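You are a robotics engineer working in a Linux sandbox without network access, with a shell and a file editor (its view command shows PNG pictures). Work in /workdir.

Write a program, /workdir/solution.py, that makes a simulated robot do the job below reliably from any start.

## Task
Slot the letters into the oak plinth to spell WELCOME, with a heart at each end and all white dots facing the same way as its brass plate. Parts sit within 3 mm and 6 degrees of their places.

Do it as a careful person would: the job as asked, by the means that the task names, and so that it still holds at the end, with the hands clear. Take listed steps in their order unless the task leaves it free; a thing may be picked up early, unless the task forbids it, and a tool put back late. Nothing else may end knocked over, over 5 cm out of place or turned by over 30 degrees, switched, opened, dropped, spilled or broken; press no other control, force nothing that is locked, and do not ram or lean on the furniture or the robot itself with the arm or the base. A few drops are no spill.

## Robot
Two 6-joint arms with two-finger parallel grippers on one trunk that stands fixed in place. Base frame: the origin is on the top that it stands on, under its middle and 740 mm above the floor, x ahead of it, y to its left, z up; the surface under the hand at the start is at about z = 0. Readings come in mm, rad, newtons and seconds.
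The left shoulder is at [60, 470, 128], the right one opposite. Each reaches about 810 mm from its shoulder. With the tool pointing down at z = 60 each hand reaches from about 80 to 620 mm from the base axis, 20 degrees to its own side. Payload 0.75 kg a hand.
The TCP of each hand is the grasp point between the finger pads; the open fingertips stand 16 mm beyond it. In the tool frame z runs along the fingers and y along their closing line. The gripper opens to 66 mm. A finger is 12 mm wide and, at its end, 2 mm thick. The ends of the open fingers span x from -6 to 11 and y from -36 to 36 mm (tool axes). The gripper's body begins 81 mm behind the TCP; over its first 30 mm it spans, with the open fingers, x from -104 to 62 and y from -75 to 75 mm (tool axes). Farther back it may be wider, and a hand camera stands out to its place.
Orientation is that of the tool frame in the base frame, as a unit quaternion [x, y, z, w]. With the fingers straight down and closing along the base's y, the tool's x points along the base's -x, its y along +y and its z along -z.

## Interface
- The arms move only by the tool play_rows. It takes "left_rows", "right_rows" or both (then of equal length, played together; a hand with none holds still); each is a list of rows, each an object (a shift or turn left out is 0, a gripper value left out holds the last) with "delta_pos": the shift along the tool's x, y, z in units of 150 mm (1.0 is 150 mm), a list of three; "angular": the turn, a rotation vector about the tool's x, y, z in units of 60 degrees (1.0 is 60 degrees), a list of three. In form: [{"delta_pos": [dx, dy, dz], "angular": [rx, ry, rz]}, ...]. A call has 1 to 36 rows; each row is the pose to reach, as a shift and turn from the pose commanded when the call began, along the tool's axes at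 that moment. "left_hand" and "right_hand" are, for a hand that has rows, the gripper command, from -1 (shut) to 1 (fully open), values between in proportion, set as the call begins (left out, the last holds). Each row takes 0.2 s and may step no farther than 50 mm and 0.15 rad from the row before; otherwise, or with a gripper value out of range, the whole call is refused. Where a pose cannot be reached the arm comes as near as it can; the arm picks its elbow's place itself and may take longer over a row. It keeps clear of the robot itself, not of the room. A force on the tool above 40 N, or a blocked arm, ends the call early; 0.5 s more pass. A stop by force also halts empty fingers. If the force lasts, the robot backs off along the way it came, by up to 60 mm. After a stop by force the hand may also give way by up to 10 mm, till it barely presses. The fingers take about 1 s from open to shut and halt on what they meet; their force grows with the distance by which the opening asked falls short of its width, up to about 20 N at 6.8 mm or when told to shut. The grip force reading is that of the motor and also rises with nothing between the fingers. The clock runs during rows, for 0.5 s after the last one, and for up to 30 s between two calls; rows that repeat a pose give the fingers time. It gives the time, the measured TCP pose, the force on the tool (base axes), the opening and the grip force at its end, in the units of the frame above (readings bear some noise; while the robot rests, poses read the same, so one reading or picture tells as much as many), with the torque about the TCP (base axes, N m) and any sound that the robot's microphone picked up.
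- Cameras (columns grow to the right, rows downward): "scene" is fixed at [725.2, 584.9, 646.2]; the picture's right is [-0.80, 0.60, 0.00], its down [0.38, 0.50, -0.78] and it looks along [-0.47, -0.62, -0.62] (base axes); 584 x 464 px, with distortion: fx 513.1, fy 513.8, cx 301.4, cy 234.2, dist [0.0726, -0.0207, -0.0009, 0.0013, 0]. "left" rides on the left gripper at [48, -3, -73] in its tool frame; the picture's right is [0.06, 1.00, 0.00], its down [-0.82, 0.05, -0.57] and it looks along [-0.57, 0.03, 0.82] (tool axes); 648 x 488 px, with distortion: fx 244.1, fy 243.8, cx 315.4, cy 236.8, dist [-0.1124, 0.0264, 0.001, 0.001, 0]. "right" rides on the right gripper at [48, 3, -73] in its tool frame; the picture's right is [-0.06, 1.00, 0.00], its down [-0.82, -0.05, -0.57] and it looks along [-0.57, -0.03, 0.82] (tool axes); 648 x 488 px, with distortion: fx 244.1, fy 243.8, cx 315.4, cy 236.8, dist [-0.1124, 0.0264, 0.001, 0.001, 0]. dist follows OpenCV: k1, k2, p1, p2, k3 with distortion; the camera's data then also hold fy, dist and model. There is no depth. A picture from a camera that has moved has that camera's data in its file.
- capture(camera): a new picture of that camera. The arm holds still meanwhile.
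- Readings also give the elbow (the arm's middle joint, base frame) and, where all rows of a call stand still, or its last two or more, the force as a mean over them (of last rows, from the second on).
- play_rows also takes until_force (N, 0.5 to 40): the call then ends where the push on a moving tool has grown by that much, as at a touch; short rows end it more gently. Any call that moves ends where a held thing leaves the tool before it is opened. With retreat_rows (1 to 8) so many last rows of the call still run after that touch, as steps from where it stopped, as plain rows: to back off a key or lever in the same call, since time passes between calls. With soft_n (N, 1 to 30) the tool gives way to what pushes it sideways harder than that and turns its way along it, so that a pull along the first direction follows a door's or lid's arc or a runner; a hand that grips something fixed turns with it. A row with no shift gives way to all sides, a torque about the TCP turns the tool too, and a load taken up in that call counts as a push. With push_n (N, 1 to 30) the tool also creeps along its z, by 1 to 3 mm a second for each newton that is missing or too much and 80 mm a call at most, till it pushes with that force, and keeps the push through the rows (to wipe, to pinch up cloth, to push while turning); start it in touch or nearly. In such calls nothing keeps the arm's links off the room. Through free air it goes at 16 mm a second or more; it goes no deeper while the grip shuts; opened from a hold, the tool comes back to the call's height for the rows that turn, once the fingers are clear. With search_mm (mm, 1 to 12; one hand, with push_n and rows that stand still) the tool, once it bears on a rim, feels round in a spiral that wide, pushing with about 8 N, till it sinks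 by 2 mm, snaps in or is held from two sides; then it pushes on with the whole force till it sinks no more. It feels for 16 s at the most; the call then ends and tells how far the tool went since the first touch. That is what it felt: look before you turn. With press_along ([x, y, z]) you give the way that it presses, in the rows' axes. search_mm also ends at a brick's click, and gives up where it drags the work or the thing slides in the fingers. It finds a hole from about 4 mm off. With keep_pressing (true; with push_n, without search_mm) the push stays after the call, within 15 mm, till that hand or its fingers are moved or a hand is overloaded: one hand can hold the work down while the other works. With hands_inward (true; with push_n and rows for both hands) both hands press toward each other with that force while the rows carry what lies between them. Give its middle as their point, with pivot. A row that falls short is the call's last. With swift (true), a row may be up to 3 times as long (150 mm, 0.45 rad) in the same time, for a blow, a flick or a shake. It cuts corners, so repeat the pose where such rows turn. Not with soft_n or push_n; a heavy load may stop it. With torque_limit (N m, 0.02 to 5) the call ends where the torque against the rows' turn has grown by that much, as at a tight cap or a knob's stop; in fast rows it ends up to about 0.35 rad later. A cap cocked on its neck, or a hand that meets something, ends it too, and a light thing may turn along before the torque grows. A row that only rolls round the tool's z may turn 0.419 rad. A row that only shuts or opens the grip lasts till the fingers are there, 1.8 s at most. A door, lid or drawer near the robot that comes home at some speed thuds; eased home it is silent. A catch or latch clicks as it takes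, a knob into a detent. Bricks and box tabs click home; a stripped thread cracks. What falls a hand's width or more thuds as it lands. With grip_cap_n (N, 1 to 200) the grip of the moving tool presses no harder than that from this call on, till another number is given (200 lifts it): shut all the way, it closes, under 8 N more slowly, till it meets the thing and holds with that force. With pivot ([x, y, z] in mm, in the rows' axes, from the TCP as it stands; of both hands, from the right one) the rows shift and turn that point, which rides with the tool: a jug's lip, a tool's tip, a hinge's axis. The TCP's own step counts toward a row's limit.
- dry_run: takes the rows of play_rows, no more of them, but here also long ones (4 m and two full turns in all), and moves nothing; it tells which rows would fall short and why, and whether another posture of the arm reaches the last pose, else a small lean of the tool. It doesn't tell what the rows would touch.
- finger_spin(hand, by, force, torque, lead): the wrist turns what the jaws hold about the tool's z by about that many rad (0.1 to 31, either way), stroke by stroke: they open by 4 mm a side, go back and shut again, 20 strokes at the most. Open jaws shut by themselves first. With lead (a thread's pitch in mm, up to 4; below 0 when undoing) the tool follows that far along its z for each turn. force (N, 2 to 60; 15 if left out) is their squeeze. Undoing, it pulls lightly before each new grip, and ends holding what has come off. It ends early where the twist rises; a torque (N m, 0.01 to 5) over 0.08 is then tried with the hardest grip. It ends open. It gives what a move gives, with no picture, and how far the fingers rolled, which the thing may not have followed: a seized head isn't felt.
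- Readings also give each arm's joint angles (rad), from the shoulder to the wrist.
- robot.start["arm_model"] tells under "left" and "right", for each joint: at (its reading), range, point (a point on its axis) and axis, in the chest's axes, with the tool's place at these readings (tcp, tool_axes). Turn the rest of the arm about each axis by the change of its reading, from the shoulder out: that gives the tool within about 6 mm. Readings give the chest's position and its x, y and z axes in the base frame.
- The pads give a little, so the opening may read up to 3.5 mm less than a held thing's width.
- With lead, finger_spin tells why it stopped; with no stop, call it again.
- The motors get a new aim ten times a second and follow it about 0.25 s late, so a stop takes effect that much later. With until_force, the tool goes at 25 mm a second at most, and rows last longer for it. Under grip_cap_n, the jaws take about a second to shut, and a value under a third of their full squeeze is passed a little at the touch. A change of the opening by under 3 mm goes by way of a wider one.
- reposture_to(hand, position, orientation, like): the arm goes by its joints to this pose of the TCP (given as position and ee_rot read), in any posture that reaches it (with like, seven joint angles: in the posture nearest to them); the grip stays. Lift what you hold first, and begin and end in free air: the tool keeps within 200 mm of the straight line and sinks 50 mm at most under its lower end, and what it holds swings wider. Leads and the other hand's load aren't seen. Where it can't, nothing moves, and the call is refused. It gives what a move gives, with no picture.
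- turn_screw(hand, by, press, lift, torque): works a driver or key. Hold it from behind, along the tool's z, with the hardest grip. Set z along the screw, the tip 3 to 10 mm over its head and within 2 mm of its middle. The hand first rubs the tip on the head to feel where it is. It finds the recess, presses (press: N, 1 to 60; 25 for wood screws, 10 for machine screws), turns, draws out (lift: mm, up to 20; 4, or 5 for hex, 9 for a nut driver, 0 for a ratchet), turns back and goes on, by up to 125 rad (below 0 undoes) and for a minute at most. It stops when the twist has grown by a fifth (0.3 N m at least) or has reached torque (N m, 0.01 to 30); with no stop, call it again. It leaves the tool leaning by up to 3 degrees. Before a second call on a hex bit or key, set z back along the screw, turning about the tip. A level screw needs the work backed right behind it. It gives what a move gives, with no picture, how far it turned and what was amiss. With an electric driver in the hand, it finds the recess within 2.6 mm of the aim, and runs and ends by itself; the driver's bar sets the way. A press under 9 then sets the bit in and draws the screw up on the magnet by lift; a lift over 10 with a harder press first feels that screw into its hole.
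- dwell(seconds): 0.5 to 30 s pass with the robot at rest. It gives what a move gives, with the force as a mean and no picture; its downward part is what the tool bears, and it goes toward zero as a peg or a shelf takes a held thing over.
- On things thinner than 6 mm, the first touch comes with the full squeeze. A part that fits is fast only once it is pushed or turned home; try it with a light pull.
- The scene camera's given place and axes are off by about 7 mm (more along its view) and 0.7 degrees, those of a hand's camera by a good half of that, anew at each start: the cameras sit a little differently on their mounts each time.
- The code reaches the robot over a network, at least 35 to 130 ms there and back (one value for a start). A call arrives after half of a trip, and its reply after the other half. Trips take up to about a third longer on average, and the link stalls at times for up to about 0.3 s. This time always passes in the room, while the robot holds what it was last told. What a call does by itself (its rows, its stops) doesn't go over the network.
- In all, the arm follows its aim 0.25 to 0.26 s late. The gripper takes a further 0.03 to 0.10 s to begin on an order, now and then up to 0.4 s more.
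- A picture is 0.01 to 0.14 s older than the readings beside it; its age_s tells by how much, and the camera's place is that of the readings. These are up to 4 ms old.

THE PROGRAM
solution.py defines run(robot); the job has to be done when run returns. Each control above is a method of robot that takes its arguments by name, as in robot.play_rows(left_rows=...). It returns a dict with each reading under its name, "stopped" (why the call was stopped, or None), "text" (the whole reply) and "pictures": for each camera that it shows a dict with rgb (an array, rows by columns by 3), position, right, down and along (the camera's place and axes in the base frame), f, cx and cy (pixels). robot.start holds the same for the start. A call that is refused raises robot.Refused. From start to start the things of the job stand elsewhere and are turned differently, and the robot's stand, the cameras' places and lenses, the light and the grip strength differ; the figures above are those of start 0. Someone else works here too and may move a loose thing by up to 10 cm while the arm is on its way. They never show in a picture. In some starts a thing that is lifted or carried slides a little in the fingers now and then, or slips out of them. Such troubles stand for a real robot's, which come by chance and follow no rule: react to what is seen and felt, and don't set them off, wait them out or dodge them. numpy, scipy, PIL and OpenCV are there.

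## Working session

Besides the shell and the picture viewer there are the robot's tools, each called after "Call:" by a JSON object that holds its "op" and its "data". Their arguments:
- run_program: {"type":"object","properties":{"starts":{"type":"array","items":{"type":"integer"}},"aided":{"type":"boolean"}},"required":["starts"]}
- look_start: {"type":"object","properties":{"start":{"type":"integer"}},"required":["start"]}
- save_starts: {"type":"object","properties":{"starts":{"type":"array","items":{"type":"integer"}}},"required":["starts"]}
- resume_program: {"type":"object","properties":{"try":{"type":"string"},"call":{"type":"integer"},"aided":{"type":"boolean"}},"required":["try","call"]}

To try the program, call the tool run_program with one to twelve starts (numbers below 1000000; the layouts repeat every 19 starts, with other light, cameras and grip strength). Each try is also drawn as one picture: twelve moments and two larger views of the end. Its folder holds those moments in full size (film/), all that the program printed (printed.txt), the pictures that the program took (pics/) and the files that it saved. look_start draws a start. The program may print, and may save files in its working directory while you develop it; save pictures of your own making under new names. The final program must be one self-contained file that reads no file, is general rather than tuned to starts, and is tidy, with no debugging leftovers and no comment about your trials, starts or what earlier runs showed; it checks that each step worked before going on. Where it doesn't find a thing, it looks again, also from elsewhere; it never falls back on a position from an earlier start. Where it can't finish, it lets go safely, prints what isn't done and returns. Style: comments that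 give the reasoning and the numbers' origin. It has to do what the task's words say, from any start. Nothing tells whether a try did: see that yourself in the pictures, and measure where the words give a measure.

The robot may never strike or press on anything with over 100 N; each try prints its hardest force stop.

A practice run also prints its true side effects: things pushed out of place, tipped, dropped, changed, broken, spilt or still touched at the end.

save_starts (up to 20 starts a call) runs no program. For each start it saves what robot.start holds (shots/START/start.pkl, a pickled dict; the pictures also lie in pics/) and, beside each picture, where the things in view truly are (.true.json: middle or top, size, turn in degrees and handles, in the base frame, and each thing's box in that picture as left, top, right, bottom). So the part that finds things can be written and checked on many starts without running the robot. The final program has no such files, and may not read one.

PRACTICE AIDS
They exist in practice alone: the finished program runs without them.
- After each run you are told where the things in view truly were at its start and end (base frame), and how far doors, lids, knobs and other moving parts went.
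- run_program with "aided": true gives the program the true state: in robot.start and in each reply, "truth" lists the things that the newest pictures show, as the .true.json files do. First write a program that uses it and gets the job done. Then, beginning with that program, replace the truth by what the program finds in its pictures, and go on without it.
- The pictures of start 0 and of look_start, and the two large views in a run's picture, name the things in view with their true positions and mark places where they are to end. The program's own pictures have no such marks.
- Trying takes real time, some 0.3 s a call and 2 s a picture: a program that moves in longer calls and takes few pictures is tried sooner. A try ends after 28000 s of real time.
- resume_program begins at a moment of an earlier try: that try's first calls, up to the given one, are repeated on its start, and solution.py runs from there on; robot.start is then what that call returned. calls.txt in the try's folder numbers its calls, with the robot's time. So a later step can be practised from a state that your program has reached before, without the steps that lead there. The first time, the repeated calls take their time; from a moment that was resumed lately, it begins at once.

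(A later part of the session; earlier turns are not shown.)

```bash
cd /workdir; cat src/30_shapes.py src/40_view.py src/50_map.py
```

```text
# ---------------------------------------------------------------------------
# The parts.  Each is an outline in its x (reading direction) and z (up), 18 mm
# thick along y, with the dots on the -y face and the origin under the tenon.
# The outlines were measured on pictures rectified to the parts' faces.
# ---------------------------------------------------------------------------

HALF_THICK = 9.0
COLLAR_TOP = 19.6
TOP = 79.0
# Tenon and collar.  The tenon's lowest 2.5 mm are bevelled all round, which guides it into a socket.
FOOT = [(-14, 2.5), (-11.5, 0), (11.5, 0), (14, 2.5), (14, 15), (24, 15),
        (24, COLLAR_TOP), (-24, COLLAR_TOP), (-24, 15), (-14, 15)]
SOCKET_DEPTH = 14.0
PAINT, WOOD = 1, 2


def mirrored(right_half):
    """A symmetric outline from its right half, which is listed from the bottom up."""
    return right_half + [(-x, z) for x, z in right_half[::-1] if x]


def oval(x, z, half_width, half_height, first, last):
    angles = np.linspace(first, last, int(abs(last - first) / 14) + 1) * DEG
    return [(x + half_width * np.cos(a), max(z + half_height * np.sin(a), COLLAR_TOP)) for a in angles]


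# Counter-clockwise round the paint; a second outline is a hole.
OUTLINES = {
    "W": [mirrored([(0, 41), (6.5, COLLAR_TOP), (15.7, COLLAR_TOP), (25.6, TOP), (15.7, TOP), (9.8, 45.3),
                    (3.3, 69.3)])],
    "E": [[(-18.6, COLLAR_TOP), (18.6, COLLAR_TOP), (18.6, 30), (-7.2, 30), (-7.2, 44.3), (13.6, 44.3),
           (13.6, 54.3), (-7.2, 54.3), (-7.2, 68.9), (18.6, 68.9), (18.6, TOP), (-18.6, TOP)]],
    "L": [[(-18.6, COLLAR_TOP), (18.6, COLLAR_TOP), (18.6, 30), (-7.2, 30), (-7.2, TOP), (-18.6, TOP)]],
    "C": [oval(0, 49, 22.6, 30, 29, 331) + oval(0, 49, 11.8, 19.6, 323, 37)],
    "O": [oval(0, 49, 22.3, 30, 0, 345), oval(0, 49, 11.8, 19.5, 345, 0)],
    "M": [mirrored([(0, 32.4), (13.7, 53.9), (13.7, COLLAR_TOP), (24, COLLAR_TOP), (24, TOP), (15, TOP),
                    (0, 50.3)])],
    "T": [mirrored([(5.9, COLLAR_TOP), (5.9, 69), (21.8, 69), (21.8, TOP)])],
    "heart": [mirrored([(5, COLLAR_TOP), (12.5, 27.5), (19.5, 35.5), (23, 41.5), (24.3, 48.5), (23, 54.5),
                        (19.5, 59), (15, 61.8), (10, 62.6), (5, 61), (1.5, 57.5), (0, 55.5)])],
}
SYMMETRIC = ("W", "O", "M", "T", "heart")
# The sockets' contents as read from the plate's side, and the one spare letter.
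WORD = ("heart", "W", "E", "L", "C", "O", "M", "E", "heart")
SPARE = "T"


class Shape:
    """A part's solid, with what is needed to find it in pictures."""

    CELL = 0.25
    CORNER = np.array([-40.0, -12.0])

    def __init__(self, name):
        self.name = name
        self.colour = "pink" if name == "heart" else "green"
        self.outlines = [np.array(outline, float) for outline in OUTLINES[name]]
        self.labels = np.zeros((420, 320), np.uint8)
        for label, outlines in ((WOOD, [np.array(FOOT)]), (PAINT, self.outlines)):
            cells = [np.round((o - self.CORNER) / self.CELL * 16).astype(np.int32) for o in outlines]
            cv2.fillPoly(self.labels, cells, label, shift=4)
        solid = self.labels > 0
        self.distance = self.CELL * (ndimage.distance_transform_edt(~solid)
                                     - ndimage.distance_transform_edt(solid)).astype(np.float32)
        self.paint_depth = self.CELL * ndimage.distance_transform_edt(self.labels == PAINT).astype(np.float32)
        self.corners = np.concatenate(self.outlines + [np.array(FOOT)])
        self.half = np.array([np.abs(self.corners[:, 0]).max(), HALF_THICK, self.corners[:, 1].max() / 2])
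        self.middle = np.array([0, 0, self.half[2]])
        self.weight_at = self.lift(self.grid(2.0, PAINT, WOOD), [0]).mean(0)
        self.paint_points = self.lift(self.grid(5.0, PAINT), [-5.5, 5.5])
        self.foot_points = self.lift(self.grid(5.0, WOOD), [-5.5, 5.5])
        face = self.grid(1.5, PAINT)
        self.face_points = face[self.lookup(self.paint_depth, face) > 2.5]
        self.hull = self.corners[cv2.convexHull(self.corners.astype(np.float32), returnPoints=False)[:, 0]]
        self.hull_points = self.lift(self.hull, [-HALF_THICK, HALF_THICK])
        self.make_edges()
        self.make_rests()

    def lookup(self, table, flat):
        """A table's values at points (x, z) of the outline's plane."""
        cells = (flat - self.CORNER) / self.CELL + 0.5
        return table[cells[..., 1].clip(0, 419).astype(int), cells[..., 0].clip(0, 319).astype(int)]

    def grid(self, spacing, *labels):
        flat = np.stack(np.meshgrid(np.arange(-30 + spacing / 2, 30, spacing), np.arange(spacing / 2, 80, spacing)), -1)
        return flat[np.isin(self.lookup(self.labels, flat), labels)]

    @staticmethod
    def lift(flat, depths):
        return np.concatenate([np.insert(np.asarray(flat, float), 1, y, axis=1) for y in depths])

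    def clearance(self, points):
        """Roughly how far points, in the part's frame, are outside it."""
        flat = points[..., ::2]
        near = flat.clip(self.CORNER + 1, self.CORNER + [79, 104])
        a = self.lookup(self.distance, near) + np.linalg.norm(flat - near, axis=-1)
        b = np.abs(points[..., 1]) - HALF_THICK
        return np.hypot(np.maximum(a, 0), np.maximum(b, 0)) + np.minimum(np.maximum(a, b), 0)

    def make_edges(self):
        """Points along all edges: place, direction, the two faces' normals, label, and whether it is convex."""
        rows, across = [], np.array([0, 1.0, 0])
        for label, outline in [(PAINT, o) for o in self.outlines] + [(WOOD, np.array(FOOT, float))]:
            corners = self.lift(outline, [0])
            sides = np.roll(corners, -1, 0) - corners
            normals = np.cross(across, unit(sides))
            for k, (corner, side, normal) in enumerate(zip(corners, sides, normals)):
                if label == WOOD and min(corner[2], corner[2] + side[2]) < 1:
                    continue  # the bevel lies in shadow
                joint = label == PAINT and max(corner[2], corner[2] + side[2]) < COLLAR_TOP + 0.1
                count = max(1, int(round(np.linalg.norm(side) / 4)))
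                for point in corner + side * (np.arange(count)[:, None] + 0.5) / count:
                    if label == WOOD and self.lookup(self.labels, (point + normal)[::2]) == PAINT:
                        continue
                    for y in (-1, 1):
                        rows.append((point + y * HALF_THICK * across, unit(side), y * across,
                                     y * across if joint else normal, -UP if joint else y * across + normal,
                                     label, not joint, joint))
                before = normals[k - 1]
                joint = label == PAINT and corner[2] < COLLAR_TOP + 0.1
                if joint:
                    before, normal = UP, (normal if abs(normal[0]) > abs(before[0]) else before)
                convex = not joint and np.cross(sides[k - 1], side)[1] < 0
                if abs(normal[0]) > 1e-3 or not joint:
                    for y in (-6, -2, 2, 6):
                        rows.append((corner + y * across, across, before, normal,
                                     normal - UP if joint else before + normal, label, convex, joint))
        columns = [np.array(column) for column in zip(*rows)]
        self.edge_at, self.edge_along, self.edge_first, self.edge_second, self.edge_out = columns[:5]
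        self.edge_label, self.edge_convex, self.edge_joint = columns[5:]
        self.edge_sharp = np.sum(self.edge_first * self.edge_second, 1) < 0.6

    def make_rests(self):
        """The poses in which it can lie on the table, turned so that its middle is over the origin; upright first."""
        turns = [np.eye(3), rot_x(np.pi / 2), rot_x(-np.pi / 2)]
        for a, b in zip(self.hull, np.roll(self.hull, -1, 0)):
            length = np.linalg.norm(b - a)
            share = (self.weight_at[::2] - a) @ (b - a) / length ** 2
            turn = rot_y(np.arctan2(*(b - a)[::-1]))
            if length > 8 and 0 < share < 1 and turn[2, 2] < 0.9:
                turns.append(turn)
        self.rests = []
        for turn in turns:
            middle = turn @ self.middle
            self.rests.append(pose(turn, (-middle[0], -middle[1], -(self.hull_points @ turn[2]).min())))

    def cast(self, starts, ways, depth=False):
        """The label that each ray (part's frame, unit direction) meets first, or 0; with depth, also how far it runs."""
        low, high = self.middle - self.half, self.middle + self.half
        ways = np.where(np.abs(ways) < 1e-6, 1e-6, ways)
        a, b = (low - starts) / ways, (high - starts) / ways
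        enter, leave = np.maximum(np.minimum(a, b).max(-1), 0), np.maximum(a, b).min(-1)
        met = np.zeros(len(ways), np.uint8)
        some = np.flatnonzero(leave > enter)
        reach = enter[some, None] + (leave - enter)[some, None] * np.linspace(0.01, 0.99, 14)
        flat = np.broadcast_to(starts, ways.shape)[some, None, ::2] + reach[..., None] * ways[some, None, ::2]
        labels = self.lookup(self.labels, flat)
        first = np.arange(len(some)), np.argmax(labels > 0, 1)
        met[some], enter[some] = labels[first], reach[first]
        return (met, enter) if depth else met


SHAPES = {name: Shape(name) for name in OUTLINES}


# ---------------------------------------------------------------------------
# The gripper, in the tool's frame, as measured with the other hand's camera
# ---------------------------------------------------------------------------

FULL_OPENING = 66.0
# Sections of a finger: z, its span in x, and its span in y beyond half the opening.
FINGER = np.array([(16, -2, 8, 0, 2.5), (0, -6, 11, 0.5, 10), (-20, -16, 17, 3, 22), (-32, -22, 21, 4, 28),
                   (-45, -29, 29, 5, 31), (-57, -25, 25, 6, 32), (-76, -20, 20, 6, 32)], float)
# Rail, camera on its stalk, motor, the block on the far side with its arm, and the wrist: low and high corners.
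BODY = np.array([((-22, -78, -98), (26, 78, -76)), ((20, -11, -96), (62, 11, -73)),
                 ((-36, -36, -166), (22, 36, -97)), ((-104, -26, -134), (-58, 26, -96)),
                 ((-60, -16, -132), (-34, 16, -112)), ((-36, -36, -225), (36, 36, -166))], float)


def finger_sections(opening, heights):
    """The corners of both fingers' sections at these z: 2 fingers x heights x 4 corners x 3."""
    x0, x1, y0, y1 = (np.interp(heights, FINGER[::-1, 0], FINGER[::-1, k]) for k in range(1, 5))
    one = np.stack([np.stack([x, y + opening / 2, heights], -1)
                    for x, y in ((x0, y0), (x1, y0), (x1, y1), (x0, y1))], 1)
    return np.stack([one, one * [1, -1, 1]])


def finger_points(opening):
    """Points on the fingers' skin, close enough that no 10 mm stroke passes between them."""
    corners = finger_sections(opening, np.array([16, 11, 6, 0, -7, -14, -22, -30, -38, -46, -56, -66.0]))
    following = np.roll(corners, -1, 2)
    return np.concatenate([corners, (2 * corners + following)[:, 2:] / 3,
                           (corners + 2 * following)[:, 4:] / 3], 1).reshape(-1, 3)


def box_skin(low, high, spacing):
    axes = [np.linspace(a, b, int(np.ceil((b - a) / spacing)) + 1) for a, b in zip(low, high)]
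    points = np.stack(np.meshgrid(*axes), -1).reshape(-1, 3)
    return points[np.any((points == low) | (points == high), 1)]


BODY_POINTS = np.concatenate([box_skin(low, high, 17.0 if high[2] > -100 else 25.0) for low, high in BODY])
# The gripper's outermost points as seen from the side; the lowest of them tells its height over the table.
OUTPOSTS = np.array([(-2, 0, 16), (8, 0, 16), (62, 0, -73), (-104, 0, -96)], float)


# ---------------------------------------------------------------------------
# Pictures
# ---------------------------------------------------------------------------

def sample(image, pixels, blend=cv2.INTER_LINEAR):
    """The values of an image at an array of (column, row) pairs."""
    flat = pixels.reshape(-1, 2).astype(np.float32)
    if not len(flat):
        return np.zeros(pixels.shape[:-1] + image.shape[2:], image.dtype)
    grid = np.resize(flat, (-(-len(flat) // 256), 256, 2))  # remap wants short sides
    values = cv2.remap(image, grid, None, blend, borderMode=cv2.BORDER_REPLICATE)
    return values.reshape((-1,) + image.shape[2:])[:len(flat)].reshape(pixels.shape[:-1] + image.shape[2:])


# Shares of a colour hold in light and shade; the 20 keeps the grain of dark pixels out.
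def greenness(c):
    return (c[..., 1] - np.maximum(c[..., 0], c[..., 2])) / (c[..., 1] + 20)


def pinkness(c):
    r, g, b = c[..., 0], c[..., 1], c[..., 2]
    # Where the red is clipped, lit pink pales; only its blue still tells it from lit wood.
    clipped = (r > 238) * np.minimum(r - g - 4, 4 * (b - g) + 8) / 100
    return np.maximum(np.minimum(0.5 * (r - g), 2 * (b - g) + 0.15 * r) / (r + 20), clipped)


def woodness(c):
    return np.minimum(c[..., 1] - c[..., 2], 3 * (c[..., 0] - c[..., 1]) + 15) / (c[..., 1] + 20)


def is_paint(colour, c):
    """Both limits lie about midway between the palest paint and the most tinted table."""
    return greenness(c) > 0.07 if colour == "green" else pinkness(c) > 0.085


def any_paint(c):
    return is_paint("green", c) | is_paint("pink", c)


def is_burnt(c):
    """Where a lit face is burnt out to white, its colour can't be told."""
    return c.min(-1) > 215


# Mixes of red, green and blue that are high on a thing and low round it.  Being linear, they
# put a blurred edge at its true place.
GLOW = np.array([0.5, 0.5, -0.35], np.float32)
TINT = {"green": np.array([-0.6, 1.0, -0.4], np.float32), "pink": np.array([0.55, -1.2, 0.65], np.float32)}


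# The kinds of pixels; 0 is the table and all else.
WOODEN, PAINTED, BURNT = 1, {"green": 2, "pink": 3}, 4


def camera_pose(picture):
    u, _, vt = np.linalg.svd(np.array([picture["right"], picture["down"], picture["along"]]).T)
    return pose(u @ vt, picture["position"])


class View:
    """One picture, with its lens, its colour maps and the best known pose of its camera."""

    def __init__(self, camera, picture, joints=None):
        self.camera, self.joints = camera, joints
        self.eye = self.opening = None
        self.read = camera_pose(picture)
        self.pose = self.read
        self.slack = np.zeros(6)
        self.focal = np.array([picture["f"], picture.get("fy", picture["f"])])
        self.centre = np.array([picture["cx"], picture["cy"]])
        self.dist = np.array(picture.get("dist", np.zeros(5)), float)
        self.rgb = np.ascontiguousarray(picture["rgb"], np.uint8)
        self.size = np.array(self.rgb.shape[1::-1])
        self.fingers, self.covered = np.zeros((2,) + self.rgb.shape[:2], np.uint8)
        smooth = cv2.GaussianBlur(self.rgb.astype(np.float32), (0, 0), 0.7)
        self.kinds = (WOODEN * (woodness(smooth) > 0.1)).astype(np.uint8)
        for colour, kind in PAINTED.items():
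            paint = is_paint(colour, smooth).astype(np.uint8)
            # The white dots count as paint.
            dots = cv2.morphologyEx(paint, cv2.MORPH_CLOSE, cv2.getStructuringElement(cv2.MORPH_ELLIPSE, (9, 9)))
< truncated lines 287-407 >
...le, 0, self.top]), np.zeros(3)
                    point[axis] += s
                    point[1 - axis] += sign * half[1 - axis]
                    normal[1 - axis] = sign * sense
                    points.append(point)
                    normals.append(normal)
        return np.array(points), np.array(normals)

    def box(self):
        return shifted(self.pose, UP * self.top / 2), self.size / 2

    def seat(self, k):
        """The pose of a part that sits in socket k."""
        return self.pose @ pose(at=(self.sockets[k], 0, self.top - SOCKET_DEPTH))

    def edges_in(self, view, margin):
        """The edge points that lie in the picture: their numbers, places in the camera's frame, pixels, normals."""
        relative = inverse(view.pose) @ self.pose
        points = apply(relative, self.points)
        keep = view.shows(points, margin) & (sample(view.covered, view.lens(points)) == 0)
        outward = self.normals[keep] @ relative[:3, :3].T
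        pixels, normals, slope = view.edge_normals(points[keep], np.cross(outward, relative[:3, 2]), outward)
        return np.flatnonzero(keep), points[keep], pixels, normals, slope

    def match(self, view, reach):
        """Pairs the edge points with steps from lit wood to something darker that is not a part."""
        index, _, pixels, normals, _ = self.edges_in(view, reach + 3)
        offset, fall = find_steps(view, GLOW, pixels, normals, reach)
        found = pixels + offset[:, None] * normals
        on, off = view.colours(found - 2 * normals), view.colours(found + 2 * normals)
        # A holder's top may be burnt out to white.
        good = (fall > 8) & (on @ GLOW > 70) & ((woodness(on) > 0.03) | (on[:, 0] > 245)) & ~any_paint(off)
        return index[good], found[good], normals[good], offset[good]

    def agreement(self, view):
        """How many edge points are found where they should be, and how many are in the picture."""
        return np.sum(np.abs(self.match(view, 3)[3]) < 1), len(self.edges_in(view, 6)[0])


def lit_wood(rgb):
    colours = rgb.astype(np.float32)
    return (colours @ GLOW) * ~any_paint(colours) * (woodness(colours) > -0.02)


def laid_flat(views, points):
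    """The mean log brightness of wood at points, and where any view shows them."""
    total, weights = np.zeros((2,) + points.shape[:-1], np.float32)
    for view in views:
        local = view.local(points)
        colours = view.colours(view.lens(local))
        # Near and steep views show the sockets best.
        weight = view.shows(local) * ~any_paint(colours) * (1e3 * view.pose[2, 3] / np.sum(local ** 2, -1)) ** 2
        total += weight * np.log(np.maximum(colours @ GLOW, 0) * np.where(woodness(colours) > 0.02, 1, 0.6) + 20)
        weights += weight
    return total / np.maximum(weights, 1e-9), weights > 0


def find_bars(bars, views):
    """The (x, y, yaw) of the plinth and of each holder, or None where it doesn't show."""
    cell = 4.0
    grid = np.stack(np.meshgrid(np.arange(40, 760, cell), np.arange(-660, 660, cell)), -1)
    spots, free = [], np.ones(grid.shape[:2], bool)
    for bar, count in ((bars[0], 1), (bars[1], 2)):
        light, known = laid_flat(views, np.dstack([grid, np.full(grid.shape[:2], bar.top)]))
        known = (known & free).astype(np.float32)
        best, best_yaw = np.zeros((2,) + known.shape)
        for yaw in np.arange(0, 180, 2.5) * DEG:
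            span = (np.abs(rot_z(yaw)[:2, :2]) @ (bar.size[:2] / 2 + 16) / cell).astype(int)
            local = np.abs(np.stack(np.meshgrid(*[np.arange(-n, n + 1) * cell for n in span]), -1) @ rot_z(yaw)[:2, :2])
            beyond = (local - bar.size[:2] / 2).max(-1)
            off_socket = np.maximum(np.abs(local[..., :1] - bar.sockets).min(-1) - bar.mouth[0] / 2,
                                    local[..., 1] - bar.mouth[1] / 2)
            zones = ((beyond < -2) & (off_socket > 3), off_socket < -1, (beyond > 2) & (beyond < 16))
            shares, sums = ([cv2.filter2D(image, -1, zone.astype(np.float32) / zone.sum(), borderType=cv2.BORDER_CONSTANT)
                             for zone in zones] for image in (known, known * light))
            top, sockets, table = np.array(sums) / (np.array(shares) + 1e-3)
            # The top is lighter than its sockets and than the table round it.
            score = np.sqrt(np.maximum(top - sockets, 0) * np.maximum(top - table, 0)) * np.minimum(*shares[:2])
            best, best_yaw = np.maximum(best, score), np.where(score > best, yaw, best_yaw)
        for _ in range(count):
            peak = np.unravel_index(np.argmax(best * free), best.shape)
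            # A bar in full view scores 0.5 to 0.8.
            spots.append(np.r_[grid[peak], best_yaw[peak]] if best[peak] > 0.35 else None)
            if spots[-1] is not None:
                local = np.abs((grid - grid[peak]) @ rot_z(best_yaw[peak])[:2, :2])
                free &= np.any(local > (bar.size[:2] / 2 + 6 if count == 1 else bar.size[:2] - 12), -1)
    return spots


def make_bars():
    """The plinth, then the holders: size, number of sockets, their pitch and mouth, as measured."""
    return [Bar(0, (530, 72, 30), 9, 57.0, (29.6, 19.7)),
            Bar(1, (390, 52, 20), 5, 80.0, (31.1, 20.6)),
            Bar(2, (390, 52, 20), 5, 80.0, (31.1, 20.6))]


class Calibration:
    """Where the cameras, the hands and the bars truly are.

    An arm's readings are off mainly by a fixed amount in each joint, at its foot
    and in its camera's mount.  Those 18 numbers for each arm, the scene camera's
    error and the bars' places are fitted together to the bars' edges in all
    pictures, which leaves about 0.5 mm and 0.1 degrees.
    """

    FIRST = {"right": 0, "left": 18, "scene": 36}
    FIRST_BAR = 42
    # What a single picture may differ from that model by.
    SLACK = np.r_[[0.5] * 3, [0.12 * DEG] * 3]
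    # Neighbouring edge points err alike, so each counts as if it were this coarse (px).
    EDGE_NOISE = 1.2

    def __init__(self, start):
        self.bars = []
        self.x = np.zeros(self.FIRST_BAR + 9)
        self.mount = {}
        spread = np.eye(len(self.x))
        # The task gives 2 to 6 degrees at the tool; nearly all of it arises in the wrist.
        joints = np.array([1.2, 0.7, 0.7, 2.8, 2.8, 2.8]) * DEG
        for hand, k in ((hand, self.FIRST[hand]) for hand in HANDS):
            tool, slope = jacobian(hand, np.array(start["arm_model"][hand]["at"])[REAL_JOINTS])
            self.mount[hand] = inverse(tool) @ camera_pose(start["pictures"][hand])
            # Joints, foot and mount; the task gives about 4 mm and 0.4 degrees for the mount.
            block = np.diag(np.r_[joints, [6.0] * 3, [0.5 * DEG] * 3, [3.0] * 3, [0.35 * DEG] * 3])
            # The fingertips are off by millimetres only, so the foot makes up for the joints there.
            block[6:9, :6] = -tool[:3, :3] @ slope[:3] * joints
            spread[k:k + 18, k:k + 18] = block
        spread[36:42, 36:42] = np.diag(np.r_[6.0, 6.0, 10.0, [0.8 * DEG] * 3])
        self.first_cov = spread @ spread.T
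        self.mean, self.cov = self.x.copy(), self.first_cov.copy()

    def bar_slice(self, bar):
        return slice(self.FIRST_BAR + 3 * bar.number, self.FIRST_BAR + 3 * bar.number + 3)

    def loosen(self, bar, by):
        """The bar may have moved by so many mm, at its middle or at its ends."""
        s = self.bar_slice(bar)
        self.cov[s, s] += np.diag([by, by, by / 250]) ** 2

    def put_bar(self, bar, spot, doubt):
        self.x[self.bar_slice(bar)] = self.mean[self.bar_slice(bar)] = spot
        self.loosen(bar, doubt)
        if bar not in self.bars:
            self.bars.append(bar)
        self.place_bars()

    def place_bars(self):
        for bar in self.bars:
            x, y, yaw = self.x[self.bar_slice(bar)]
            bar.pose = pose(rot_z(yaw), (x, y, 0))

    def reopen(self):
        """Forgets what single views have taught, before all of them are fitted at once."""
        self.cov = self.first_cov.copy()
        self.mean[:self.FIRST_BAR] = 0
        for bar in self.bars:
            self.loosen(bar, 100.0)

    def foot(self, hand):
        k = self.FIRST[hand]
        return shifted(from_twist(self.x[k + 6:k + 12]), SHOULDER[hand]) @ pose(at=-SHOULDER[hand])

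    def offsets(self, hand):
        return self.x[self.FIRST[hand]:self.FIRST[hand] + 6]

    def tool(self, hand, q):
        """The tool's true pose at the joint readings q."""
        return self.foot(hand) @ forward(hand, q + self.offsets(hand))

    def joints(self, hand, tools):
        """The joint readings at which the tool truly has this pose, or each of an array of poses."""
        return backward(hand, inverse(self.foot(hand)) @ tools) - self.offsets(hand)

    def eye(self, hand):
        """The hand camera's true pose in the tool's frame."""
        k = self.FIRST[hand]
        return from_twist(self.x[k + 12:k + 18]) @ self.mount[hand]

    def place(self, view):
        """Sets the view's pose; returns the camera's twist for a change of each fitted number."""
        k = self.FIRST[view.camera]
        slope = np.zeros((6, len(self.x)))
        if view.camera == "scene":
            camera = view.read @ from_twist(self.x[k:k + 6])
            slope[:, k:k + 6] = np.eye(6)
        else:
            hand = view.camera
            # The camera's own reading is finer than that of the joints.
            rest = inverse(forward(hand, view.joints) @ self.mount[hand]) @ view.read
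            tool, by_joint = jacobian(hand, view.joints + self.offsets(hand))
            camera = self.foot(hand) @ tool @ self.eye(hand) @ rest
            from_tool = adjoint(inverse(self.eye(hand)))
            slope[:, k:k + 6] = from_tool @ by_joint
            slope[:, k + 6:k + 12] = adjoint(inverse(shifted(camera, -SHOULDER[hand] - self.x[k + 6:k + 9])))
            slope[:, k + 12:k + 18] = from_tool
        view.pose = camera @ from_twist(view.slack)
        return slope

    def doubt(self, view):
        """By how many pixels the bars may be off in this view."""
        slope = self.place(view)
        cov = np.zeros((6, 6))
        for bar in self.bars:
            relative = slope.copy()
            relative[:, self.bar_slice(bar)] -= adjoint(inverse(shifted(view.pose, -bar.pose[:3, 3])))[:, [0, 1, 5]]
            cov += relative @ self.cov @ relative.T / len(self.bars)
        height = max(view.pose[2, 3], 100.0)
        return view.focal[0] * np.sqrt(np.trace(cov[:3, :3]) / height ** 2 + np.trace(cov[3:, 3:]))

    def swing(self, view, span):
        """Tries all turns of a view up to span, and keeps the one that shows the bars best."""
        parts = [bar.edges_in(view, -10) for bar in self.bars]
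        points, pixels, normals, slope = (np.concatenate([p[i] for p in parts]) for i in (1, 2, 3, 4))
        pivot = np.zeros(3) if view.camera == "scene" else inverse(self.eye(view.camera))[:3, 3]
        flow = np.einsum("nij,njk->nik", slope, np.stack([np.cross(points - pivot, e) for e in np.eye(3)], -1))
        steps = np.arange(-span, span + 1e-6, 3.4 / view.focal[0])
        turns = np.array(np.meshgrid(steps, steps, steps)).reshape(3, -1).T
        wood = cv2.GaussianBlur(lit_wood(view.rgb), (0, 0), 2.0)
        moved = pixels[::2] + np.einsum("nik,wk->wni", flow[::2], turns)
        step = sample(wood, moved - 3 * normals[::2]) - sample(wood, moved + 3 * normals[::2])
        turn = turns[np.argmax((step.clip(-40, 40) * view.inside(moved)).sum(1))]
        view.slack = to_twist(from_twist(view.slack) @ from_twist(np.r_[pivot, turn]) @ pose(at=-pivot))
        self.place(view)

    def fit(self, views, reaches):
        """Gauss-Newton over all numbers, with the edges sought anew within each of the reaches (px)."""
        prior = np.linalg.inv(self.cov)
        for reach in reaches:
            for view in views:
                self.place(view)
            matches = [[bar.match(view, reach) for bar in self.bars] for view in views]
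            for _ in range(2):
                info, pull, own = prior.copy(), prior @ (self.mean - self.x), []
                for view, match in zip(views, matches):
                    h, g = self.normal_equations(view, match, reach)
                    # The view's own slack is solved for and dropped (Schur complement).
                    gain = np.linalg.solve(h[:6, :6], np.c_[h[:6, 6:], g[:6]])
                    info += h[6:, 6:] - h[6:, :6] @ gain[:, :-1]
                    pull += g[6:] - h[6:, :6] @ gain[:, -1]
                    own.append(gain)
                step = np.linalg.solve(info, pull)
                self.x += step
                for view, gain in zip(views, own):
                    view.slack = view.slack + gain[:, -1] - gain[:, :-1] @ step
                self.place_bars()
        for view in views:
            self.place(view)
        return np.linalg.inv(info)

    def normal_equations(self, view, match, reach):
        slope = self.place(view)
        rows, misses = [], []
        for bar, (index, found, normals, _) in zip(self.bars, match):
            world = apply(bar.pose, bar.points[index])
            points = view.local(world)
            pixels, lens = view.lens_slope(points)
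            across = np.einsum("ni,nij->nj", normals, lens)
            by_camera = np.c_[-across, np.cross(across, points)]
            by_all = by_camera @ slope
            across = across @ view.pose[:3, :3].T
            by_all[:, self.bar_slice(bar)] = np.c_[across[:, :2], np.cross(world - bar.pose[:3, 3], across)[:, 2]]
            rows.append(np.c_[by_camera, by_all])
            misses.append(np.sum((found - pixels) * normals, 1))
        rows, miss = np.concatenate(rows), np.concatenate(misses)
        weight = 1 / (1 + (3 * miss / reach) ** 2) ** 2 / self.EDGE_NOISE ** 2
        h, g = rows.T @ (rows * weight[:, None]), rows.T @ (weight * miss)
        h[:6, :6] += np.diag(self.SLACK ** -2)
        g[:6] -= view.slack * self.SLACK ** -2
        return h, g

    def commit(self, cov):
        """What was fitted becomes the prior for later pictures."""
        self.mean, self.cov = self.x.copy(), (cov + cov.T) / 2

    def absorb(self, view, seed=False):
        """Brings a new view into line with the bars and learns from it, unless they then fail to agree with it."""
        doubt = self.doubt(view)
        if sum(len(bar.edges_in(view, 6)[0]) for bar in self.bars) < 30:
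            return False
        if doubt > 5 and not seed:
            self.swing(view, min(2.0 * doubt, 46) / view.focal[0])
        cov = self.fit([view], (8, 8, 5, 3, 2) if doubt > 2.5 else (4, 2))
        found, sought = np.sum([bar.agreement(view) for bar in self.bars], 0)
        if found > 0.4 * sought:
            self.commit(cov)
            return True
        self.x, view.slack = self.mean.copy(), np.zeros(6)
        self.place_bars()
        self.place(view)
        return False
```

```bash
cd /workdir; sed -n 72,175p src/40_view.py; sed -n 1,36p src/50_map.py; cat src/60_fit.py
```

```text
        self.rgb = np.ascontiguousarray(picture["rgb"], np.uint8)
        self.size = np.array(self.rgb.shape[1::-1])
        self.fingers, self.covered = np.zeros((2,) + self.rgb.shape[:2], np.uint8)
        smooth = cv2.GaussianBlur(self.rgb.astype(np.float32), (0, 0), 0.7)
        self.kinds = (WOODEN * (woodness(smooth) > 0.1)).astype(np.uint8)
        for colour, kind in PAINTED.items():
            paint = is_paint(colour, smooth).astype(np.uint8)
            # The white dots count as paint.
            dots = cv2.morphologyEx(paint, cv2.MORPH_CLOSE, cv2.getStructuringElement(cv2.MORPH_ELLIPSE, (9, 9)))
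            around = cv2.blur(smooth.min(2) * paint, (11, 11)) / (cv2.blur(paint.astype(np.float32), (11, 11)) + 1e-3)
            self.kinds[(paint > 0) | (dots > 0) & (smooth.min(2) > 1.15 * around) & (self.kinds == 0)] = kind
        self.kinds[(self.kinds == 0) & is_burnt(smooth)] = BURNT

    def kind_at(self, pixels):
        return sample(self.kinds, pixels, cv2.INTER_NEAREST)

    def colours(self, pixels):
        return sample(self.rgb, pixels).astype(np.float32)

    def mask_fingers(self, eye, opening):
        """Marks where the hand's own fingers and rail hide the room.  eye: the camera's pose in the tool's frame."""
        self.eye, self.opening = eye, opening
        sections = finger_sections(opening, np.linspace(16, -76, 24))
        pieces = [finger[k:k + 2].reshape(-1, 3) for finger in sections for k in range(23)]
        pieces += [box_skin((-22, y, -98), (26, y + 26, -76), 6.0) for y in range(-78, 78, 26)]
        self.fingers = self.shadow([apply(inverse(eye), piece) for piece in pieces])

    def mask_parts(self, parts):
        self.covered = self.shadow([self.local(apply(part.pose, part.shape.hull_points)) for part in parts])

    def shadow(self, pieces):
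        """The pixels that convex pieces, given in the camera's frame, cover or come within 4 px of."""
        mask = np.zeros(self.rgb.shape[:2], np.uint8)
        for points in pieces:
            points = points[points[:, 2] > 8]
            if len(points) > 2:
                cv2.fillConvexPoly(mask, cv2.convexHull(self.lens(points).round().astype(np.int32)), 1)
        return cv2.dilate(mask, np.ones((9, 9), np.uint8))

    def shows(self, points, margin=2.0):
        """Which of these points, in the camera's frame, are in the picture and not behind a finger."""
        pixels = self.lens(points)
        return (points[..., 2] > 20) & self.inside(pixels, margin) & (sample(self.fingers, pixels) == 0)

    def lens(self, points):
        """Pixels of points that are given in the camera's frame."""
        z = np.maximum(points[..., 2], 1.0)
        x, y = points[..., 0] / z, points[..., 1] / z
        r2 = np.minimum(x * x + y * y, 4.0)  # the lens model ends outside the picture
        k1, k2, p1, p2, k3 = self.dist
        k = 1 + r2 * (k1 + r2 * (k2 + r2 * k3))
        bent = np.stack([x * k + 2 * p1 * x * y + p2 * (r2 + 2 * x * x),
                         y * k + p1 * (r2 + 2 * y * y) + 2 * p2 * x * y], -1)
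        return bent * self.focal + self.centre

    def lens_slope(self, points):
        """Pixels, and their derivative by the points."""
        near = self.lens(points[:, None] + np.r_[np.zeros((1, 3)), 0.01 * np.eye(3)])
        return near[:, 0], (near[:, 1:] - near[:, :1]).transpose(0, 2, 1) / 0.01

    def local(self, points):
        return (points - self.pose[:3, 3]) @ self.pose[:3, :3]

    def project(self, points):
        return self.lens(self.local(points))

    def inside(self, pixels, margin=2.0):
        return np.all((pixels > margin) & (pixels < self.size - 1 - margin), -1)

    def rays(self, pixels):
        """Unit directions, in the camera's frame, of pixels."""
        matrix = np.array([[self.focal[0], 0, self.centre[0]], [0, self.focal[1], self.centre[1]], [0, 0, 1]])
        flat = cv2.undistortPointsIter(np.array(pixels, float).reshape(-1, 1, 2), matrix, self.dist, None, None,
                                       (cv2.TERM_CRITERIA_COUNT, 20, 0)).reshape(-1, 2)
        return unit(np.c_[flat, np.ones(len(flat))])

    def edge_normals(self, points, along, outward):
        """Pixels of edge points (camera frame), the edges' outward normals there, and the pixels' slope."""
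        pixels, slope = self.lens_slope(points)
        tangent = unit(np.einsum("nij,nj->ni", slope, along))
        normal = tangent[:, ::-1] * [1, -1]
        flip = np.einsum("ni,nij,nj->n", normal, slope, outward) < 0
        normal[flip] *= -1
        return pixels, normal, slope


def find_steps(view, mix, pixels, normals, reach):
    """Along each normal, the offset and size of the steepest fall of a colour mix (None: of any change)."""
    offsets = np.arange(-reach - 1, reach + 1.1, 0.5)
    line = pixels[:, None] + offsets[:, None] * normals[:, None]
    side = (normals[:, ::-1] * [1, -1])[:, None]
    profile = view.colours(np.stack([line - side, line, line + side])).mean(0)
    fall, offsets = profile[:, :-4] - profile[:, 4:], offsets[2:-2]
    fall = np.linalg.norm(fall, axis=-1) if mix is None else fall @ mix
    peak = np.zeros(fall.shape, bool)
    peak[:, 1:-1] = (fall[:, 1:-1] >= fall[:, :-2]) & (fall[:, 1:-1] >= fall[:, 2:])
    # Of several steps the nearer is the likelier.
    best = np.argmax(peak * fall * np.exp(-0.5 * (offsets / reach) ** 2), 1).clip(1, len(offsets) - 2)
    rows = np.arange(len(pixels))
    a, b, c = fall[rows, best - 1], fall[rows, best], fall[rows, best + 1]
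    fine = (0.5 * (a - c) / np.minimum(a - 2 * b + c, -1e-6)).clip(-1, 1)
    return offsets[best] + 0.5 * fine, b * peak[rows, best]


# ---------------------------------------------------------------------------
# The plinth and the two holders ("bars"), and the calibration that they give
# ---------------------------------------------------------------------------

class Bar:
    """A wooden bar with a row of sockets.  Its x runs along it; its origin is on the table."""

    def __init__(self, number, size, count, pitch, mouth):
        self.number = number
        self.size = np.array(size, float)
        self.top = self.size[2]
        self.sockets = (np.arange(count) - (count - 1) / 2) * pitch
        self.mouth = np.array(mouth)
        self.pose = None
        # Points on the edges of the top face, with normals that lead off that face.
        rims = [self.outline(0.0, self.size[:2] / 2, 7.0, 1)]
        rims += [self.outline(x, self.mouth / 2, 7.0, -1) for x in self.sockets]
        self.points = np.concatenate([rim[0] for rim in rims])
        self.normals = np.concatenate([rim[1] for rim in rims])

    def outline(self, middle, half, spacing, sense):
        points, normals = [], []
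        for axis in (0, 1):
            for sign in (1, -1):
                for s in np.linspace(3 - half[axis], half[axis] - 3, max(3, int(2 * half[axis] / spacing))):
                    point, normal = np.array([middle, 0, self.top]), np.zeros(3)
                    point[axis] += s
                    point[1 - axis] += sign * half[1 - axis]
                    normal[1 - axis] = sign * sense
                    points.append(point)
                    normals.append(normal)
        return np.array(points), np.array(normals)

    def box(self):
        return shifted(self.pose, UP * self.top / 2), self.size / 2

# ---------------------------------------------------------------------------
# Fitting a part to pictures
# ---------------------------------------------------------------------------

def behind_bars(bars, eye, points):
    """Which points (base frame) a bar hides from this eye."""
    hidden = np.zeros(len(points), bool)
    low = np.flatnonzero(points[:, 2] < 30)
    for bar in bars if len(low) else ():
        to_bar = inverse(bar.pose)
        starts = apply(to_bar, points[low]) - [0, 0, bar.top / 2]
        ways = apply(to_bar, eye) - [0, 0, bar.top / 2] - starts + 1e-9
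        a, b = (-bar.size / 2 - starts) / ways, (bar.size / 2 - starts) / ways
        hidden[low] |= np.maximum(a, b).min(1) > np.maximum(np.minimum(a, b).max(1), 0)
    return hidden


def in_sight(view, bars, points):
    """Which points (base frame) neither a bar nor a finger hides."""
    local = view.local(points)
    seen = view.shows(local)
    if view.camera != "scene":  # a hand's camera looks along the gap, so the fingers hide nothing in it
        seen |= (np.abs(apply(view.eye, local)[:, 1]) < view.opening / 2 + 3) & view.inside(view.lens(local))
    return seen & ~behind_bars(bars, view.pose[:3, 3], points)


def visible_edges(shape, at, view, bars):
    """The edge points that a view shows of a part: their numbers, whether each is on the paint's rim,
    their places in the camera's frame, and their pixels and outward normals in the picture."""
    sight = unit(apply(inverse(at), view.pose[:3, 3]) - shape.edge_at)
    first, second = np.sum(sight * shape.edge_first, 1), np.sum(sight * shape.edge_second, 1)
    contour = shape.edge_convex & (first * second < 0)
    # Faces seen at under 8 degrees are too thin in the picture to tell their two edges apart.
    crease = (shape.edge_sharp | shape.edge_joint) & (np.minimum(first, second) > 0.14)
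    index = np.flatnonzero(contour | crease)
    beside = shape.edge_at[index] + 0.4 * (shape.edge_first + shape.edge_second)[index]
    rim = (shape.edge_label[index] == PAINT) & (shape.edge_joint[index]
                                                | contour[index] & (shape.cast(beside, -sight[index]) != PAINT))
    free = (shape.cast(beside, sight[index]) == 0) & in_sight(view, bars, apply(at, shape.edge_at[index]))
    index, rim = index[free], rim[free]
    relative = inverse(view.pose) @ at
    points, rot = apply(relative, shape.edge_at[index]), relative[:3, :3]
    pixels, normals, _ = view.edge_normals(points, shape.edge_along[index] @ rot.T, shape.edge_out[index] @ rot.T)
    return index, rim, points, pixels, normals


def match_part(shape, at, view, bars, reach):
    """Pairs a part's visible edges with steps in the picture; within a wide reach (px), only its rim.

    Returns the edges' numbers, the steps' pixels, normals and offsets, whether each is on
    the paint's rim, and how many rim points were sought.
    """
    index, rim, _, pixels, normals = visible_edges(shape, at, view, bars)
    offset, fall = np.zeros(len(index)), np.zeros(len(index))
    for some, mix in ((rim, TINT[shape.colour]), (~rim & (reach <= 3), None)):
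        if some.any():
            offset[some], fall[some] = find_steps(view, mix, pixels[some], normals[some], reach)
    found = pixels + offset[:, None] * normals
    on, off = (is_paint(shape.colour, view.colours(found + k * normals)) for k in (-1.5, 3.0))
    good = np.where(rim, (fall > 5) & on & ~off, fall > 15)
    # A rim can't show against another part, nor where it is burnt out.
    sought = rim & (good | ~any_paint(view.colours(pixels + 3 * normals)) & ~is_burnt(view.colours(pixels - 2 * normals)))
    return index[good], found[good], normals[good], offset[good], rim[good], int(sought.sum())


def fit_part(shape, at, views, bars, spread, reaches):
    """Moves a part's pose onto its edges in the views.

    spread: 6 x 6 square root of the covariance of its twist from the given pose, about its
    middle and in the base's axes.  Returns the pose and the share of its rim that was found.
    """
    prior, loose, share = at, np.linalg.inv(spread @ spread.T), 0.0
    for reach in reaches:
        matches = [match_part(shape, at, view, bars, reach) for view in views]
        for _ in range(2):
            middle = apply(at, shape.middle)
            back = np.r_[apply(prior, shape.middle) - middle, to_twist(pose(prior[:3, :3] @ at[:3, :3].T))[3:]]
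            info, pull, close = loose.copy(), loose @ back, 0
            for view, (index, found, normals, _, rim, _) in zip(views, matches):
                world = apply(at, shape.edge_at[index])
                pixels, lens = view.lens_slope(view.local(world))
                across = np.einsum("ni,nij->nj", normals, lens) @ view.pose[:3, :3].T
                rows = np.c_[across, np.cross(world - middle, across)]
                miss = np.sum((found - pixels) * normals, 1)
                weight = np.where(rim, 1.0, 0.5) / (1 + (2 * miss / reach) ** 2) ** 2
                info += rows.T @ (rows * weight[:, None])
                pull += rows.T @ (weight * miss)
                close += np.sum(rim & (np.abs(miss) < 1.2))
            at = shifted(from_twist(np.linalg.solve(info, pull)) @ shifted(at, -middle), middle)
        # With little of the rim in sight, the share says nothing either way.
        share = (close + 3) / (sum(match[5] for match in matches) + 5)
    return at, share


def spread_of(*sigmas):
    """The spread for fit_part from three sigmas in mm and three in degrees."""
    return np.diag(np.array(sigmas, float) * [1, 1, 1, DEG, DEG, DEG])


ANY_WAY = spread_of(10, 10, 6, 10, 10, 20)
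AT_REST = spread_of(4, 4, 0.5, 0.6, 0.6, 6)
```

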